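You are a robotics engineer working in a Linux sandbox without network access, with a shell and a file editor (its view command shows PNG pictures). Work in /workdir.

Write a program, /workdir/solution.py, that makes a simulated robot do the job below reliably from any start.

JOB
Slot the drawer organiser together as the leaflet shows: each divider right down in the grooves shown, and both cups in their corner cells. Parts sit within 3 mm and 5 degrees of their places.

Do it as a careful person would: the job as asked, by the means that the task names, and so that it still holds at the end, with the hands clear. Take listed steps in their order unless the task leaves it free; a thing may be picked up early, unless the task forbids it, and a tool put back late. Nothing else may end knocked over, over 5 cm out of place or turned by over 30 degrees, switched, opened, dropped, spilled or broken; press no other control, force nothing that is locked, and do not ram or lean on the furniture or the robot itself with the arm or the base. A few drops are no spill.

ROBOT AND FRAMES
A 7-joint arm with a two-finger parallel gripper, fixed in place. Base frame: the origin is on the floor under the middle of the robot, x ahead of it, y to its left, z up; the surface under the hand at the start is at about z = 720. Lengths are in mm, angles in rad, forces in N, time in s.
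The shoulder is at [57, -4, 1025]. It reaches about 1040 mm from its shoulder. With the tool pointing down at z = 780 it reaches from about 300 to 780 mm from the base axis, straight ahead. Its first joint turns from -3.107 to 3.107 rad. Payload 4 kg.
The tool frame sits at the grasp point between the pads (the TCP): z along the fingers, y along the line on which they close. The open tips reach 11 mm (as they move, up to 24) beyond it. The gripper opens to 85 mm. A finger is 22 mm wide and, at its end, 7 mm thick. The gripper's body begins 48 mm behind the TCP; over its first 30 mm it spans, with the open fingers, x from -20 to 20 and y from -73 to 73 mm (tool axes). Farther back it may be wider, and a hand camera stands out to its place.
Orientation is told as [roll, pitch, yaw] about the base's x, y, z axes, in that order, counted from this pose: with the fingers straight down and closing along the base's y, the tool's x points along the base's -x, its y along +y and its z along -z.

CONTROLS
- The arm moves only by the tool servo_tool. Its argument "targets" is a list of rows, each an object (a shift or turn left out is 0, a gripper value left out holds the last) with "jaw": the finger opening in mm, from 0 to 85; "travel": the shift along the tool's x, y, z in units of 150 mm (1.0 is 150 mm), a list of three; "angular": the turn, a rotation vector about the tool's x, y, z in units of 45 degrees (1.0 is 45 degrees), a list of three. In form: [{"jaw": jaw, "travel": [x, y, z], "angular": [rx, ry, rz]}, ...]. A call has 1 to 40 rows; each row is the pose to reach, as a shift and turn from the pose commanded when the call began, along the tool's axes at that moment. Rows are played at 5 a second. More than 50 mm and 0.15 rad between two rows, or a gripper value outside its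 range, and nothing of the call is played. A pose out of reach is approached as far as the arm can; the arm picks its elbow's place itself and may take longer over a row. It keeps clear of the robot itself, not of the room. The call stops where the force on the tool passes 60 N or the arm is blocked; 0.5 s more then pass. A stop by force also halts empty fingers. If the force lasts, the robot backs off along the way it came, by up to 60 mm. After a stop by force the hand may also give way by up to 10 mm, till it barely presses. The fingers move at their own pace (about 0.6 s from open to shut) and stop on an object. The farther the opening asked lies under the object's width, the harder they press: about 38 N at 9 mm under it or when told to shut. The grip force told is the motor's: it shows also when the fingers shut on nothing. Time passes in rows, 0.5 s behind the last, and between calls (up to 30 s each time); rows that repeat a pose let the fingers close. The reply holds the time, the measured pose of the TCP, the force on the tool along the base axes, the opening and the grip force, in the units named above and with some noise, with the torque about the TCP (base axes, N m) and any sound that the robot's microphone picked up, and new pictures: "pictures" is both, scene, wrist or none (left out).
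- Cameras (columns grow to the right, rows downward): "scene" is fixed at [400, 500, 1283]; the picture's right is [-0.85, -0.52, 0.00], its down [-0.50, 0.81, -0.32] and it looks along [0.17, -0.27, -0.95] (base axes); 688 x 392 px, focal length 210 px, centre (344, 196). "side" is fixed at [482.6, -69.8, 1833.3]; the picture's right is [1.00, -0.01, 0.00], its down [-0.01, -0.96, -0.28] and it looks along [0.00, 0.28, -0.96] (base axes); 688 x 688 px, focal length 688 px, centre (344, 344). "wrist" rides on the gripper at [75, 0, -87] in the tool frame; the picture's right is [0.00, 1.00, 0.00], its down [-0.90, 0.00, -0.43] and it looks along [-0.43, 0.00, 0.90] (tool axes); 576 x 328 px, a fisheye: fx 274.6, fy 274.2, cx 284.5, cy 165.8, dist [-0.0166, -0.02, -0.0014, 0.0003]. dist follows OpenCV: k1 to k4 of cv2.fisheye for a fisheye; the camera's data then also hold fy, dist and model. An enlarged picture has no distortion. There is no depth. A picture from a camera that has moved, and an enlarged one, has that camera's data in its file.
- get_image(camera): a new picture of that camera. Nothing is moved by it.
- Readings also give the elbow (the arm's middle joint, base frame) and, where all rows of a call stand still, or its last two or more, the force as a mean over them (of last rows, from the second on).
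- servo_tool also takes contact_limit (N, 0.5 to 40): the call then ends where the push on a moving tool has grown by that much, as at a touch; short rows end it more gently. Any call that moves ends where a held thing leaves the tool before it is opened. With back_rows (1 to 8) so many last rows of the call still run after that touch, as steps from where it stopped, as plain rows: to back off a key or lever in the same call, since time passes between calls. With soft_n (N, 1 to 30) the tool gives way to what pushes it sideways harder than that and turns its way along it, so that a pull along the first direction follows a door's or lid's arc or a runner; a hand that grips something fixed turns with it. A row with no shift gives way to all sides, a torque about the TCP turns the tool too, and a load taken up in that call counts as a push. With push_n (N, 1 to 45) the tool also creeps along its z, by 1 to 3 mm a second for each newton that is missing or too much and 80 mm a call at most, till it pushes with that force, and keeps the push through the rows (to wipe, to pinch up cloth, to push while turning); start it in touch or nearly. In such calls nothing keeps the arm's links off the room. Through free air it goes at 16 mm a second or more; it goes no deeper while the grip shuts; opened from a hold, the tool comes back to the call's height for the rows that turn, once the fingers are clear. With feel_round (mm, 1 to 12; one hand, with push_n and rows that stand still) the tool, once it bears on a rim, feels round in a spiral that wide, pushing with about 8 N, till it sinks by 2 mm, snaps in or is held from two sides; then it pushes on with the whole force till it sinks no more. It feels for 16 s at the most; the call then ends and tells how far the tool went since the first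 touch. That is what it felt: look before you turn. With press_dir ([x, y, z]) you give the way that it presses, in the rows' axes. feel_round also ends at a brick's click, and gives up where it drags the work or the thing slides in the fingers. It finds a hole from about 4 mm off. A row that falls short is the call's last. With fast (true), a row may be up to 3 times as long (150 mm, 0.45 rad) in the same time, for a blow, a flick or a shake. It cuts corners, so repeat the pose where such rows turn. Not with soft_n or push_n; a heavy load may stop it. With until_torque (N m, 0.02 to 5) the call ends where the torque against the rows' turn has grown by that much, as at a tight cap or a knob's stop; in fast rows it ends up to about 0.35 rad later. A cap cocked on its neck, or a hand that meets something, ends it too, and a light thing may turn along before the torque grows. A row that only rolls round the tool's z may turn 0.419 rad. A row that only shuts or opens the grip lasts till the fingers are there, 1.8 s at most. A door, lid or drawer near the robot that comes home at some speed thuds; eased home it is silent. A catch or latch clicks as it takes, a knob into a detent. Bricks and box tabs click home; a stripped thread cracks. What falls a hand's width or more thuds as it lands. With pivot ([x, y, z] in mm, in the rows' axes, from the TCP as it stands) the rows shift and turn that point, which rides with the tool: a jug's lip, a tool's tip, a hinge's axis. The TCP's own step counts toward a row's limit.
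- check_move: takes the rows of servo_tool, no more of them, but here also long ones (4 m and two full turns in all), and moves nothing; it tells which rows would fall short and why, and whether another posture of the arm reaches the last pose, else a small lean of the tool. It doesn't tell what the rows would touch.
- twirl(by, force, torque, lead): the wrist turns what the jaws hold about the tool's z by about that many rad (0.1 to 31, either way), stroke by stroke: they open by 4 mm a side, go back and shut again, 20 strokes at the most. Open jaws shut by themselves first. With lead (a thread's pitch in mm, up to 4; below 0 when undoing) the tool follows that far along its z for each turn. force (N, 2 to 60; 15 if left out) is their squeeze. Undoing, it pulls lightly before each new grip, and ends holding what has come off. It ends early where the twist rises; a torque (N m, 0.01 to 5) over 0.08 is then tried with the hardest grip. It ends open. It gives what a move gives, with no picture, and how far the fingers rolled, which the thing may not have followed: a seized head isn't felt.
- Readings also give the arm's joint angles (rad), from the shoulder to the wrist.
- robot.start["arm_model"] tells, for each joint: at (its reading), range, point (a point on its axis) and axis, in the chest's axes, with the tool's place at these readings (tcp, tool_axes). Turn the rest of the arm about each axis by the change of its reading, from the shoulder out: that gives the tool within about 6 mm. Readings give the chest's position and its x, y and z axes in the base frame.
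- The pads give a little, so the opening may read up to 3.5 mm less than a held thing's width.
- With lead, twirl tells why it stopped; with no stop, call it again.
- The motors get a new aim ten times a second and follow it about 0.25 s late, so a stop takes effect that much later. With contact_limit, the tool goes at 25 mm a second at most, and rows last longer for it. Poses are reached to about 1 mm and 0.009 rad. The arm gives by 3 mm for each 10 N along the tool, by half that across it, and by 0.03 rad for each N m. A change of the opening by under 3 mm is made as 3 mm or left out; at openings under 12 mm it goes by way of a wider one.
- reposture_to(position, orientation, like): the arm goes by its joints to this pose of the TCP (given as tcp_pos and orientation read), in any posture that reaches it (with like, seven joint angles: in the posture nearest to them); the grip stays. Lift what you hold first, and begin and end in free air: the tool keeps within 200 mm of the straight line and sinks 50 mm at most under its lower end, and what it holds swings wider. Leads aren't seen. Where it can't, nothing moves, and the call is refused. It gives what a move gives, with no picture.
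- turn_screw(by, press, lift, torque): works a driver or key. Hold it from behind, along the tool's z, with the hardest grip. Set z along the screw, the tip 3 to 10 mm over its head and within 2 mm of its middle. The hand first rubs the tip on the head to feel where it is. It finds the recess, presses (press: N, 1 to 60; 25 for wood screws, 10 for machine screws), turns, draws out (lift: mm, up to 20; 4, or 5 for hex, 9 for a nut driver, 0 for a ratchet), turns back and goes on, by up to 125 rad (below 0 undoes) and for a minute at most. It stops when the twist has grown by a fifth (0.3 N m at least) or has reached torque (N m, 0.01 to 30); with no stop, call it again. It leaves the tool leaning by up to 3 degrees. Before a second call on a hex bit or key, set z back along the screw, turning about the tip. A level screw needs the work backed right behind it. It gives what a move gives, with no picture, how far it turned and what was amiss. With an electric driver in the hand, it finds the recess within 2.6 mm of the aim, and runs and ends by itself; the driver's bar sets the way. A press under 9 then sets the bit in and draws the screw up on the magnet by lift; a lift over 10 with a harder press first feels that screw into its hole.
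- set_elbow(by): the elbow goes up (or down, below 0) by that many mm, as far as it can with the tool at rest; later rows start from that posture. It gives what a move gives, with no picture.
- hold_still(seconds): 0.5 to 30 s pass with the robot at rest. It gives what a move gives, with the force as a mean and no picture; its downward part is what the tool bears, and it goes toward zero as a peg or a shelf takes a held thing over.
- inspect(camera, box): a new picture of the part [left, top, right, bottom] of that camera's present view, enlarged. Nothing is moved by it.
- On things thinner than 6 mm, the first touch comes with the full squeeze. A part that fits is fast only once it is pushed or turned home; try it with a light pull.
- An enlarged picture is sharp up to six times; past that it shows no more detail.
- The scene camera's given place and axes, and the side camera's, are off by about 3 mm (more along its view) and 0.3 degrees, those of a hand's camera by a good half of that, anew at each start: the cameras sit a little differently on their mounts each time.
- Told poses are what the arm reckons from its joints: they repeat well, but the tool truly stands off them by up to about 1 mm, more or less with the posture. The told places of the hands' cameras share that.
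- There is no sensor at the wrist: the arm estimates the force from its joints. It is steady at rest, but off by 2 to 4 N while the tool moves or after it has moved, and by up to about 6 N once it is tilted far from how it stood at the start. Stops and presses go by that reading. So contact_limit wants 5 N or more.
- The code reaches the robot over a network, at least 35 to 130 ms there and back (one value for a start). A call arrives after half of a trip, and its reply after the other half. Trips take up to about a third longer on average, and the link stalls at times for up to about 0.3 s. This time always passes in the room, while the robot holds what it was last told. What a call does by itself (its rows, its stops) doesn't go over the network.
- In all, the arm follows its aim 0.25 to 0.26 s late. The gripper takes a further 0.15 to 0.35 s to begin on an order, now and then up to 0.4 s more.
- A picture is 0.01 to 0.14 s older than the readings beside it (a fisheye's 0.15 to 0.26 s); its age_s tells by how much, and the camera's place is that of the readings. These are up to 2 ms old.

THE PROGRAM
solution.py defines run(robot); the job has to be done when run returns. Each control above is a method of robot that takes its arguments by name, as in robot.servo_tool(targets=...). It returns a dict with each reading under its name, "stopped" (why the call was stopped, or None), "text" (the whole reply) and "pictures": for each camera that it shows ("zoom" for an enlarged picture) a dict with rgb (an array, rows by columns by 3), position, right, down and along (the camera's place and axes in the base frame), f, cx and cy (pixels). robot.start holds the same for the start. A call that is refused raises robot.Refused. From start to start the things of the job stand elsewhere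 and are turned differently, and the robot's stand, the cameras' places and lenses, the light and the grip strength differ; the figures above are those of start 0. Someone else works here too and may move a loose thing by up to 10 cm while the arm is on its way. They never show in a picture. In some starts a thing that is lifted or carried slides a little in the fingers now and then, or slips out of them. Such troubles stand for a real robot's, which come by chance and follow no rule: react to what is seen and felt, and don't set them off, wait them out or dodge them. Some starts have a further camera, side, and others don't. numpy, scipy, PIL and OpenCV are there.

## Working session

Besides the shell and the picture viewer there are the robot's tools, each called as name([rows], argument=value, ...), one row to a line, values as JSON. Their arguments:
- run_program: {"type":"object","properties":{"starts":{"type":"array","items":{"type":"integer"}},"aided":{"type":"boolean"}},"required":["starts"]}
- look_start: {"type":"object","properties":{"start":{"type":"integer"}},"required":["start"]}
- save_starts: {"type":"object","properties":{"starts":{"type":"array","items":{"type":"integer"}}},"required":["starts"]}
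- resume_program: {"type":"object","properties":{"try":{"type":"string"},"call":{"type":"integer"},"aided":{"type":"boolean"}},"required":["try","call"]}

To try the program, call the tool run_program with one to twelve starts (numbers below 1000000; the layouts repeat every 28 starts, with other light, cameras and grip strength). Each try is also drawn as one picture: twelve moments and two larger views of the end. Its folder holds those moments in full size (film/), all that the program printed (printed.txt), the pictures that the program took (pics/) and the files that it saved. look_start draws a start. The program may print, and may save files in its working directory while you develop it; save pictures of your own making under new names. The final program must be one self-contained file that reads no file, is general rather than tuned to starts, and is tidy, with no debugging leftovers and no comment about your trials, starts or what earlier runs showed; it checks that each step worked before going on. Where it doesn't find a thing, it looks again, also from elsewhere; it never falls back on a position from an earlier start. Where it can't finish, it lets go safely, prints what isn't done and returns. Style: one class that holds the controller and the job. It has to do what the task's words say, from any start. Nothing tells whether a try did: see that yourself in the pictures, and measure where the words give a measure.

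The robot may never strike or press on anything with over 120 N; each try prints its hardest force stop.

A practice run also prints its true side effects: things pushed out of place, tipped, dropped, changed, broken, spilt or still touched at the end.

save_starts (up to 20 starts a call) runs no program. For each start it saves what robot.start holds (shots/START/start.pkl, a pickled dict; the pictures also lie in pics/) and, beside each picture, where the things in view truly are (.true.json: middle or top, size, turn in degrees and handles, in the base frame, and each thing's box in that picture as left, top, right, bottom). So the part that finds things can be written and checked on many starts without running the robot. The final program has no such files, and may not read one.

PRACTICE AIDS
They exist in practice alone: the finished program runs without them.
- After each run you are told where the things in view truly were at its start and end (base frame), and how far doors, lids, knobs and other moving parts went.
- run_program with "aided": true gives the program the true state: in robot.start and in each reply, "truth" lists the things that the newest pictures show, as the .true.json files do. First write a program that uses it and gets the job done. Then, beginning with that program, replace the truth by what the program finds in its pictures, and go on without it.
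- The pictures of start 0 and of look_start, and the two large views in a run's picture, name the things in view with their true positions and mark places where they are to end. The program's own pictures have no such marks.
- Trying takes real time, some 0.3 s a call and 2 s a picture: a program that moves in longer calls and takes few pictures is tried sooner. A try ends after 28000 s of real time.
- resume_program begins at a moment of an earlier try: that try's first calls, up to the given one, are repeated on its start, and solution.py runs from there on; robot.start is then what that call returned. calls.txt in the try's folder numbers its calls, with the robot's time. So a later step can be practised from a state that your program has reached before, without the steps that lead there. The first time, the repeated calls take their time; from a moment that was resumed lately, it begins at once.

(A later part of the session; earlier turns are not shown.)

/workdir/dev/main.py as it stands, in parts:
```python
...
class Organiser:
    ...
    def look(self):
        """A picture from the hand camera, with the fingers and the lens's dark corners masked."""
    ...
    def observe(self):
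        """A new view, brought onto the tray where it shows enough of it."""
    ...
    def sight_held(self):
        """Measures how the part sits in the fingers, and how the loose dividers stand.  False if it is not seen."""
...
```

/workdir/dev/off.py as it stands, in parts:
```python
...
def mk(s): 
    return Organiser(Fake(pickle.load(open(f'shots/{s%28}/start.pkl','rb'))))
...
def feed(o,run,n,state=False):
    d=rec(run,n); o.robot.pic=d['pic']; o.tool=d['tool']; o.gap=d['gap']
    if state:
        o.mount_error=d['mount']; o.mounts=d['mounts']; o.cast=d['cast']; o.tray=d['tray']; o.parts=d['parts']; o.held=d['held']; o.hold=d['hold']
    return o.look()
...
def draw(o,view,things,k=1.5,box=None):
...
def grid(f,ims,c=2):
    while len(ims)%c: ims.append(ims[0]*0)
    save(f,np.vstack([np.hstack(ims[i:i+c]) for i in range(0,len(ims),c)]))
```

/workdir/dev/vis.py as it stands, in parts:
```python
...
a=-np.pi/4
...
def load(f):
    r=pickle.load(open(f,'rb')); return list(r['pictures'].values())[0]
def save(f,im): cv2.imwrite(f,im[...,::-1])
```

```bash
cd /workdir && grep -c "def " dev/main.py; grep "def " dev/main.py | sort | uniq -d; head -110 runs/011_start113/log.txt | cut -c1-210
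```

```text
77
seek cup (-370, 60) ('[-350.1 97.9 8.9 | 0.4 0.0 152.96]', np.float64(0.91))
seek cup (370, 60) ('[346.0 59.5 7.5 | -0.0 0.1 -89.74]', np.float64(0.89))
tray [462.42 335.39 776.91  -0.    -0.    -0.78] 0.8 mount [ 1.74  2.01 -3.45  0.16 -0.68  2.21] cast [-0.04  0.03]
l0.80 l0.68 c0.84 c0.92 s0.90 s0.87 s0.93 s0.83 s0.79 c0.91 c0.89 11
pick ('long', 0, 33, 0) call 15
  view 8 call 17 tool [0.6 133.6 45.5 | -0.4 0.5 -179.87] trayq 0.75/527 drift [0.1 -0.1 0.0 | 0.1 0.0 0.01]
    refine long True q 0.91/292 col 0.95 [-0.2 134.3 -5.1 | 0.3 -0.0 -0.03]
    play 19 11 {'contact_limit': 10} stop: None F [-0.6, -0.4, 0.4] gap 22.4 err [-0.9 -0.5 0.4 | -0.1 0.1 -0.09] q 
  picked True 10.0 [-1.0 0.0 -9.7 | -0.2 0.2 179.91]
insert ('long', 0, 33, 0) call 21
  view 9 call 24 tool [-1.2 32.6 82.3 | -2.1 -0.2 -179.97] trayq 0.88/534 drift [0.1 -0.0 -0.0 | 0.0 0.0 -0.03]
    refine long True q 0.91/158 col 0.91 [-0.4 32.2 73.4 | 0.0 1.0 -0.17]
    hold True change [-0.1 -0.4 0.8 | 0.0 -0.4 -0.13] now [-0.9 0.4 -8.8 | 0.5 0.2 179.78]
  view 10 call 26 tool [-0.5 33.6 58.1 | -3.1 -0.1 -179.96] trayq 0.85/481 drift [0.3 -0.2 0.4 | 0.0 0.0 -0.01]
    refine long True q 0.87/155 col 0.95 [0.5 33.3 49.1 | 0.1 1.6 -0.15]
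    hold True change [0.1 -0.1 0.2 | 0.0 -0.1 0.05] now [-1.0 0.5 -8.6 | 0.7 0.2 179.83]
    play 27 20 {'contact_limit': 25} stop: None F [1.5, 0.2, -1.1] gap 10.0 err [-0.2 -0.4 -0.4 | 0.1 0.2 -0.03] q 
  view 11 call 28 tool [-1.2 33.3 41.3 | -0.4 -0.2 -179.88] trayq 0.86/451 drift [0.2 -0.2 0.4 | 0.0 0.0 -0.00]
    refine long True q 0.84/154 col 0.89 [-0.0 32.8 31.8 | 0.1 0.5 -0.00]
    hold True change [-0.1 -0.1 -0.5 | 0.0 0.7 0.05] now [-1.0 0.6 -9.1 | -0.4 0.2 179.88]
    play 29 9 {'contact_limit': 12} stop: None F [-1.5, -0.7, 6.4] gap 10.0 err [-0.3 -0.8 -2.9 | 0.2 -0.4 -0.07] q 
    play 30 3 {} stop: None F [-0.1, -0.3, 0.6] gap 19.6 err [-0.4 -0.6 -2.9 | 0.2 -0.4 0.04] q [ 1.   0.9  0.6  1.4 -0.5  1.  -1.1]
    play 31 6 {} stop: None F [0.3, -0.6, -1.2] gap 19.6 err [-0.2 -0.6 2.6 | 0.0 0.1 0.00] q [ 1.   0.9  0.6  1.4 -0.5  1.  -1.1]
  view 12 call 34 tool [-0.4 16.2 99.7 | -0.1 -0.0 -89.66] trayq 0.84/1094 drift [-0.0 0.3 0.2 | -0.0 0.0 0.01]
    refine long True q 0.82/560 col 0.96 [-0.1 33.0 -0.1 | -0.1 0.2 -0.02]
  seated True [ 0.45 -0.69  0.43 -0.71]
pick ('long', 0, -33, 0) call 34
  view 13 call 36 tool [0.1 -134.1 46.0 | -0.1 0.3 179.70] trayq 0.81/539 drift [0.5 0.2 -0.4 | -0.0 -0.0 0.02]
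    refine long True q 0.90/297 col 0.95 [-0.3 -134.3 -5.2 | -0.3 0.1 0.03]
    play 38 11 {'contact_limit': 10} stop: None F [-0.4, -0.8, 1.7] gap 22.8 err [-0.1 -0.4 -0.1 | -0.3 -0.2 -0.15] q 
  picked True 10.0 [-0.2 0.0 -9.3 | 0.4 0.4 179.85]
insert ('long', 0, -33, 0) call 40
  view 14 call 43 tool [0.1 -33.5 81.4 | -2.8 -0.5 -179.77] trayq 0.79/537 drift [0.4 0.1 0.1 | 0.0 0.0 0.00]
    refine long True q 0.85/155 col 0.95 [0.3 -34.2 72.8 | -0.1 1.4 0.01]
    hold True change [-0.0 -0.6 0.9 | 0.0 -0.2 -0.04] now [-0.1 0.6 -8.4 | 0.7 0.5 179.81]
  view 15 call 45 tool [0.4 -32.5 57.9 | -3.4 -0.1 -179.79] trayq 0.85/485 drift [0.5 0.1 0.1 | 0.0 0.0 0.01]
    refine long True q 0.89/152 col 0.94 [0.6 -33.2 49.1 | 0.3 2.0 -0.03]
    hold True change [-0.1 -0.1 -0.3 | 0.0 0.3 -0.01] now [-0.0 0.7 -8.7 | 0.3 0.5 179.80]
    play 46 20 {'contact_limit': 25} stop: None F [-0.7, 0.3, 0.1] gap 10.0 err [-0.0 -0.5 1.0 | -0.2 -0.2 0.23] q 
  view 16 call 47 tool [-0.2 -31.8 40.3 | 0.7 0.8 179.99] trayq 0.86/438 drift [-0.2 0.5 0.3 | -0.0 0.0 -0.02]
    refine long True q 0.87/151 col 0.92 [-1.0 -33.1 30.5 | -0.2 -0.7 -0.11]
    hold True change [-0.5 0.0 -0.8 | 0.0 -0.9 0.07] now [0.5 0.6 -9.5 | 1.7 0.6 179.86]
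    play 48 9 {'contact_limit': 12} stop: None F [-2.0, -1.6, 3.4] gap 10.0 err [-0.6 -0.5 -2.0 | 0.2 0.0 0.03] q 
    play 49 3 {} stop: None F [0.2, 0.4, 1.1] gap 19.6 err [-0.6 -0.4 -2.0 | 0.2 0.0 0.14] q [ 1.   0.8  0.5  1.7 -0.6  0.8 -1. ]
  view 17 call 53 tool [0.1 -16.2 100.4 | 0.1 -0.0 -90.03] trayq 0.86/918 drift [-0.3 -0.4 0.0 | 0.0 -0.0 0.03]
    refine long True q 0.80/480 col 0.96 [0.3 -32.5 -0.2 | -0.0 0.1 0.04]
  seated True [ 0.22 -0.58  0.21 -0.58]
pick ('cross', 50.2, 0, 1.5707963267948966) call 53
  view 18 call 55 tool [228.3 12.5 39.5 | -0.0 0.4 -89.92] trayq 0.66/631 drift [-0.2 -0.6 -0.4 | -0.0 0.0 0.01]
    refine cross True q 0.94/318 col 0.96 [227.8 -0.9 -5.0 | 0.0 -0.2 89.94]
    play 57 11 {'contact_limit': 10} stop: None F [0.0, -0.2, 0.1] gap 21.2 err [0.5 0.3 0.4 | -0.5 0.2 -0.16] q 
  picked True 8.0 [12.6 0.0 -2.8 | -0.3 0.7 179.84]
insert ('cross', 50.2, 0, 1.5707963267948966) call 59
  view 19 call 62 tool [50.2 12.0 75.6 | 2.9 2.1 -89.95] trayq 0.85/833 drift [-0.4 -0.6 0.2 | 0.0 0.0 0.07]
    refine cross True q 0.84/178 col 0.95 [50.1 0.3 71.8 | 1.2 -1.3 89.85]
    hold True change [1.1 -0.5 -0.1 | 0.0 1.4 0.04] now [11.5 0.5 -2.9 | -2.5 0.7 179.87]
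  view 20 call 64 tool [50.3 10.3 52.0 | 3.5 2.7 -89.94] trayq 0.86/799 drift [-0.4 -0.6 0.3 | 0.0 0.0 0.08]
    refine cross True q 0.85/155 col 0.95 [50.2 -1.8 48.1 | 1.9 -1.9 89.79]
    hold True change [-0.4 0.0 0.1 | -0.0 -0.1 -0.04] now [11.9 0.4 -2.8 | -2.3 0.7 179.83]
    play 65 20 {'contact_limit': 25} stop: None F [-1.6, -2.5, 5.3] gap 8.0 err [2.1 0.7 -2.8 | 0.1 0.9 -0.15] q 
  view 21 call 66 tool [50.9 13.6 38.0 | 2.1 1.6 -89.63] trayq 0.81/782 drift [0.3 -0.8 -0.3 | 0.0 0.0 -0.01]
    refine cross True q 0.88/162 col 0.95 [50.8 1.9 35.5 | 1.2 -1.0 90.26]
    hold True change [-0.2 -0.1 0.4 | -0.0 -0.5 0.04] now [12.1 0.6 -2.3 | -1.5 0.7 179.88]
    play 67 6 {} stop: None F [-0.8, -0.8, -1.0] gap 8.0 err [-0.5 -0.3 2.6 | -0.0 -0.7 -0.03] q [ 0.7  0.8  0.2  1.5 -0.2  0.9  0.3]
NOINSERT ('cross', 50.2, 0) view 21 call 67
insert ('cross', 50.2, 0, 1.5707963267948966) call 67
  view 22 call 69 tool [49.8 10.9 75.1 | 3.2 2.4 -89.61] trayq 0.84/837 drift [0.0 -0.3 0.1 | 0.0 0.0 -0.00]
    refine cross True q 0.74/145 col 0.95 [50.1 9.0 72.4 | 2.2 -2.2 90.25]
    hold True change [10.0 0.0 -0.0 | 0.0 -0.1 0.02] now [2.1 0.6 -2.5 | -1.3 0.7 179.90]
  view 23 call 71 tool [50.5 0.7 50.8 | 3.2 2.4 -90.10] trayq 0.84/776 drift [0.1 -0.5 0.1 | 0.0 0.0 0.00]
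    refine cross True q 0.85/157 col 0.95 [50.5 -11.0 47.6 | 2.0 -2.0 89.80]
    hold True change [-9.9 0.0 -0.0 | 0.0 0.2 0.04] now [12.0 0.5 -2.4 | -1.6 0.7 179.94]
  view 24 call 73 tool [49.9 10.7 52.2 | 3.2 2.4 -90.09] trayq 0.87/807 drift [0.2 -0.5 0.2 | 0.0 0.0 0.02]
    refine cross True q 0.69/145 col 0.95 [49.9 0.7 48.8 | 1.7 -1.7 89.76]
    hold True change [1.7 0.1 -0.1 | -0.0 0.4 -0.05] now [10.3 0.5 -2.5 | -2.3 0.7 179.88]
  view 25 call 75 tool [50.8 9.5 51.9 | 3.8 3.0 -89.60] trayq 0.89/808 drift [-0.1 -0.8 0.1 | 0.0 0.0 -0.01]
    refine cross True q 0.80/147 col 0.95 [50.5 -2.3 48.7 | 2.4 -2.4 90.23]
    hold True change [-1.5 0.0 0.3 | 0.0 -0.2 -0.02] now [11.9 0.4 -2.2 | -2.0 0.7 179.87]
    play 76 20 {'contact_limit': 25} stop: None F [-3.3, -4.0, 5.7] gap 8.0 err [-0.2 0.2 -2.8 | 0.1 0.5 0.30] q 
  view 26 call 77 tool [50.8 11.4 37.6 | 1.6 1.0 -90.19] trayq 0.86/772 drift [-0.0 -0.7 0.3 | 0.0 0.0 0.01]
    refine cross True q 0.86/159 col 0.95 [50.6 -1.0 35.2 | 0.8 -0.6 89.73]
    hold True change [-0.6 -0.1 0.4 | -0.0 -0.5 0.05] now [12.4 0.5 -1.8 | -1.2 0.7 179.93]
    play 78 6 {} stop: None F [-0.4, -0.6, -2.1] gap 8.0 err [1.4 -0.5 3.3 | 0.1 -0.5 -0.07] q [ 0.7  0.8  0.2  1.5 -0.2  0.9  0.3]
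NOINSERT ('cross', 50.2, 0) view 26 call 78
insert ('cross', 50.2, 0, 1.5707963267948966) call 78
  view 27 call 80 tool [50.1 10.7 75.1 | 3.2 1.7 -89.74] trayq 0.87/842 drift [-0.1 -0.6 0.3 | 0.0 0.0 -0.01]
    refine cross True q 0.79/147 col 0.95 [50.1 -1.1 72.6 | 1.7 -2.4 90.13]
    hold True change [0.6 0.0 0.2 | -0.0 -0.2 -0.03] now [11.8 0.5 -1.6 | -0.8 0.7 179.89]
  view 28 call 82 tool [50.1 10.9 51.4 | 3.1 2.3 -89.75] trayq 0.88/804 drift [-0.1 -0.7 0.3 | 0.0 0.0 0.01]
    refine cross True q 0.78/147 col 0.95 [49.9 -1.5 48.7 | 2.1 -2.2 90.09]
    hold True change [-0.7 0.0 -0.1 | -0.0 0.2 -0.00] now [12.5 0.5 -1.6 | -1.1 0.7 179.89]
    play 83 20 {'contact_limit': 25} stop: None F [-3.3, -2.0, 4.6] gap 8.0 err [-0.4 0.8 -3.4 | 0.3 0.6 0.25] q 
  view 29 call 84 tool [51.2 11.9 37.2 | 1.1 0.8 -90.10] trayq 0.83/777 drift [0.1 -0.6 -0.1 | 0.0 0.0 0.02]
    refine cross True q 0.81/156 col 0.95 [51.1 -0.4 35.5 | 0.8 -0.3 89.82]
    hold True change [0.1 -0.0 0.1 | -0.0 -0.2 0.04] now [12.4 0.5 -1.5 | -0.8 0.7 179.94]
    play 85 5 {} stop: None F [0.0, 0.2, -2.4] gap 8.0 err [1.1 -0.4 3.0 | -0.0 -0.4 -0.09] q [ 0.7  0.8  0.2  1.5 -0.2  0.9  0.3]
NOINSERT ('cross', 50.2, 0) view 29 call 85
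insert ('cross', 50.2, 0, 1.5707963267948966) call 85
  view 30 call 87 tool [50.6 11.1 74.3 | 2.6 2.1 -90.00] trayq 0.87/837 drift [-0.5 -0.6 0.3 | 0.0 0.0 0.02]
    refine cross True q 0.81/159 col 0.95 [50.5 -1.1 71.7 | 2.6 -2.3 89.90]
    hold True change [0.6 -0.0 -0.1 | -0.0 -0.6 0.02] now [11.8 0.5 -1.6 | 0.1 0.7 179.96]
  view 31 call 89 tool [50.7 11.8 50.7 | 2.7 1.6 -89.98] trayq 0.85/799 drift [-0.2 -0.7 0.0 | 0.0 0.0 0.05]
    refine cross True q 0.76/147 col 0.95 [50.5 -0.1 48.5 | 2.2 -2.6 89.89]
    hold True change [0.1 0.0 -0.0 | -0.0 -0.2 -0.01] now [11.8 0.5 -1.6 | 0.5 0.7 179.94]
    play 90 20 {'contact_limit': 25} stop: None F [-2.1, -0.7, -0.3] gap 8.0 err [-0.4 0.6 -0.7 | 0.3 -0.4 0.11] q 
  view 32 call 91 tool [51.2 11.4 33.9 | -0.3 -0.7 -89.99] trayq 0.79/766 drift [0.7 -0.9 -1.1 | 0.1 0.0 -0.04]
    refine cross True q 0.84/162 col 0.95 [50.8 3.8 33.4 | 0.0 0.4 90.02]
    hold True change [3.5 -0.0 -0.1 | -0.0 -0.0 0.02] now [8.3 0.5 -1.7 | 0.5 0.7 179.97]
    play 92 10 {'contact_limit': 12} stop: None F [-1.0, 0.7, 10.0] gap 8.0 err [3.1 -0.1 -4.9 | -0.1 0.3 -0.05] q 
    play 93 3 {} stop: None F [-1.3, 0.0, 1.1] gap 18.0 err [3.1 -0.1 -4.9 | -0.1 0.3 -0.05] q [ 0.7  0.8  0.2  1.5 -0.2  0.8  0.3]
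```

```bash
cd /workdir && cat > dev/show.py <<'EOF'
from off import *
# usage: show.py run k box n...   (draws state of view n+1, i.e. after the fit)
run=sys.argv[1]; k=float(sys.argv[2]); box=eval(sys.argv[3]); s=int(run.split('start')[1]); ims=[]
for n in map(int,sys.argv[4:]):
    o=mk(s); feed(o,run,n,True); o.look=lambda: Organiser.look(o)
    if o.held: o.sight_held(); v=o.look(); v.T=o.drift@v.T
    else: v=o.observe()
    ims.append(draw(o,v,[o.tray]+o.parts,k,box))
grid('v/a.png',ims,min(len(ims),2 if ims[0].shape[1]>550 else 3))
EOF
python dev/show.py 011_start113 3 "(170,0,400,328)" 20 21
```

```text
(no output)
```

View /workdir/v/a.png

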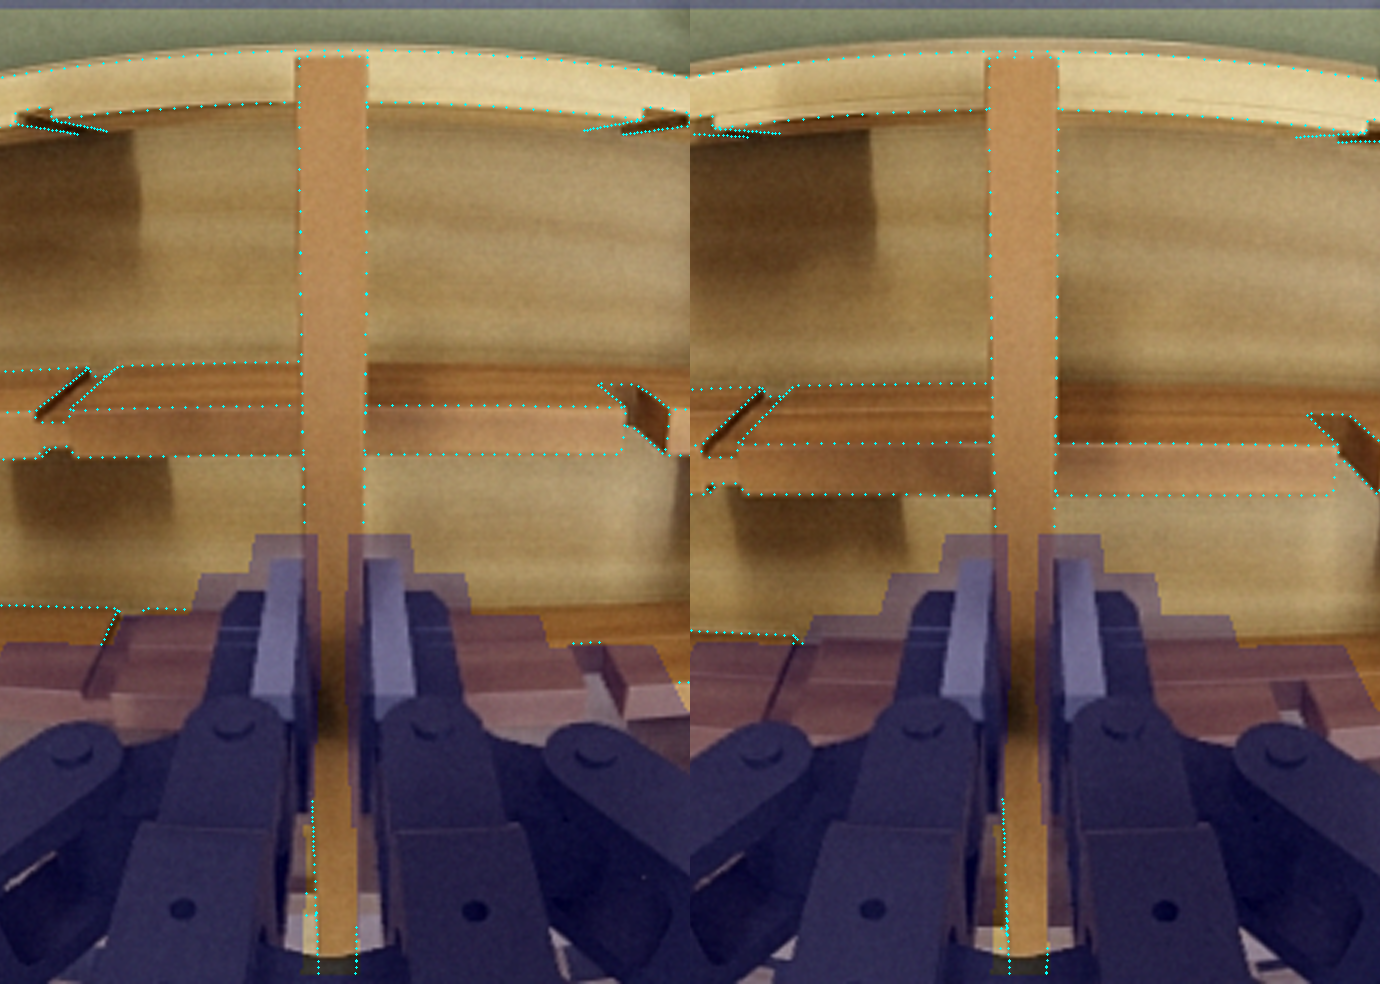

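```bash
cd /workdir && cat > dev/t10.py <<'EOF'
from off import *
r=pickle.load(open('runs/006_start6/hover_z.pkl','rb')); p=r['pictures']['zoom']; print({k:(v if k!='rgb' else v.shape) for k,v in p.items()}); print(r['text'][:400])
w=pickle.load(open('runs/006_start6/hover.pkl','rb'))['pictures']['wrist'];print({k:(v if k!='rgb' else v.shape) for k,v in w.items()})
a=np.asarray(p['rgb']); save('v/a.png',a)
EOF
python dev/t10.py
```

```text
{'position': array([492.8, 260. , 912.7]), 'right': array([ 0.71,  0.71, -0.  ]), 'down': array([ 0.64, -0.64,  0.43]), 'along': array([ 0.3, -0.3, -0.9]), 'f': 641.5, 'cx': 289.5, 'cy': 484.7, 'age_s': 0.18, 'rgb': (576, 576, 3)}
2.34 times; it has an f, cx and cy of its own
{'position': array([492.8, 260. , 912.7]), 'right': array([ 0.71,  0.71, -0.  ]), 'down': array([ 0.64, -0.64,  0.43]), 'along': array([ 0.3, -0.3, -0.9]), 'f': 274.6, 'cx': 284.5, 'cy': 165.8, 'fy': 274.2, 'dist': array([-0.02, -0.02, -0.  ,  0.  ]), 'model': 'fisheye', 'age_s': 0.187, 'rgb': (328, 576, 3)}
```

View /workdir/v/a.png

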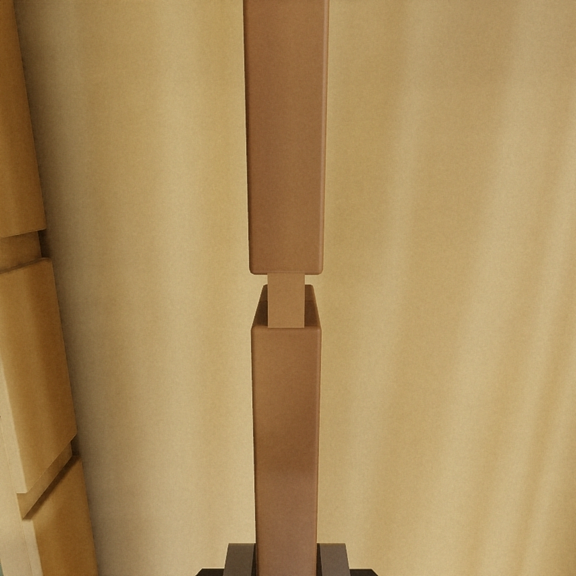

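```bash
cd /workdir; cat dev/mk.sh; cat dev/hooks.py; wc -l dev/main.py
```

```text
#!/bin/sh
cd /workdir && cat dev/main.py dev/${1:-hooks}.py > solution.py && python -m py_compile solution.py && echo built


# ---- dev hooks ----
import pickle, time, traceback
np.set_printoptions(suppress=True, linewidth=200, precision=2)
LOG = open('log.txt', 'w')
def log(*a): print(*a, file=LOG, flush=True)
def say(*a): print(*a); log(*a)
def fmt(t): return '[%.1f %.1f %.1f | %.1f %.1f %.2f]' % (*t[:3], *np.degrees(t[3:]))
class Counter:
    def __init__(s, r): s.r = r; s.n = 0; s.start = r.start; s.Refused = r.Refused
    def __getattr__(s, k):
        f = getattr(s.r, k)
        def g(**kw): s.n += 1; return f(**kw)
        return g
class Dev(Organiser):
    n = 0
    def rel(self, T): return fmt(self.twist(inv(self.tray.T) @ T)) if self.tray else fmt(self.twist(T))
    def look(self):
        v = super().look(); self.n += 1; v.n = self.n
        pickle.dump(dict(pic=v.lens, tool=self.tool, gap=self.gap, mount=self.mount_error, mounts=self.mounts, cast=self.cast, tray=self.tray, parts=self.parts,
                         held=self.held, hold=self.hold, joints=self.reply['joint angles']), open('v%03d.pkl' % self.n, 'wb'))
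        return v
    def observe(self):
        v = super().observe()
        log('  view', v.n, 'call', self.robot.n, 'tool', self.rel(v.tool @ self.DOWN), 'trayq %.2f/%d' % (self.tray.quality, self.tray.seen), 'drift', fmt(self.twist(inv(v.tool) @ self.drift @ v.tool)))
        return v
    def play(self, path, jaw=None, **o):
        ok = super().play(path, jaw, **o); r = self.reply
        e = self.twist(inv(path[-1]) @ self.tool)
        if not ok or o or norm(e[:3]) > 1.5 or norm(e[3:]) > 0.02:
            log('    play', self.robot.n, len(path), o, 'stop:', r['stopped'], 'F', r['wrist_force'], 'gap', r['finger_gap'], 'err', fmt(e), 'q', np.round(r['joint angles'], 1) if not o else '')
        if r['stopped'] and not o: say('STOP', self.robot.n, r['stopped'])
        if 'sound' in r['text'] or 'heard' in r['text']: say('SOUND', self.robot.n, [l for l in r['text'].split('\n') if 'sound' in l or 'heard' in l])
        return ok
    def refine(self, part, views, sigma, shifts=(0,)):
        ok = super().refine(part, views, sigma, shifts)
        if len(views) == 1: log('    refine', part.kind, ok, 'q %.2f/%d col %.2f' % (part.quality, part.seen, self.colour_share(part, views)), self.rel(part.T))
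        return ok
    def sight_held(self):
        old = self.hold; ok = super().sight_held(); log('    hold', ok, 'change', fmt(self.twist(inv(old) @ self.hold)), 'now', fmt(self.twist(self.DOWN @ self.hold)))
        if not ok: say('HELD NOT SEEN', self.n)
        return ok
    def pick(self, step):
        log('pick', step, 'call', self.robot.n); super().pick(step); log('  picked', bool(self.held), self.gap, fmt(self.twist(self.DOWN @ self.hold)))
        if not self.held: say('NOPICK', step[:3], self.n)
    def forget(self, part): say('FORGET', part.kind, self.rel(part.T), 'view', self.n, 'call', self.robot.n); super().forget(part)
    def insert(self, step):
        log('insert', step, 'call', self.robot.n); ok = super().insert(step)
        if not ok: say('NOINSERT', step[:3], 'view', self.n, 'call', self.robot.n)
        return ok
    def set_down(self): say('setdown', self.robot.n); super().set_down()
    def seek(self, kind, views, near):
        p = super().seek(kind, views, near); log('seek', kind, near, p and (self.rel(p.T), round(p.quality, 2))); return p
    def seated(self, part, step):
        ok = super().seated(part, step); log('  seated', ok, self.heights(part, self.seat(step)))
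        if not ok: say('NOTSEATED', step[:3], self.n)
        return ok
    def survey(self):
        super().survey(); log('tray', self.twist(self.tray.T), round(self.tray.quality, 2), 'mount', self.twist(self.mount_error) * [1, 1, 1, 1e3, 1e3, 1e3], 'cast', self.cast)
        log(' '.join('%s%.2f' % (p.kind[0], p.quality) for p in self.parts), len(self.parts))
def run(robot):
    o = Dev(Counter(robot)); t = time.time()
    try: o.work()
    except Exception: say(traceback.format_exc()[-600:])
    say('placed', sum(bool(p.step) for p in o.parts), 'views', o.n, 'real', round(time.time() - t))
925 dev/main.py
```

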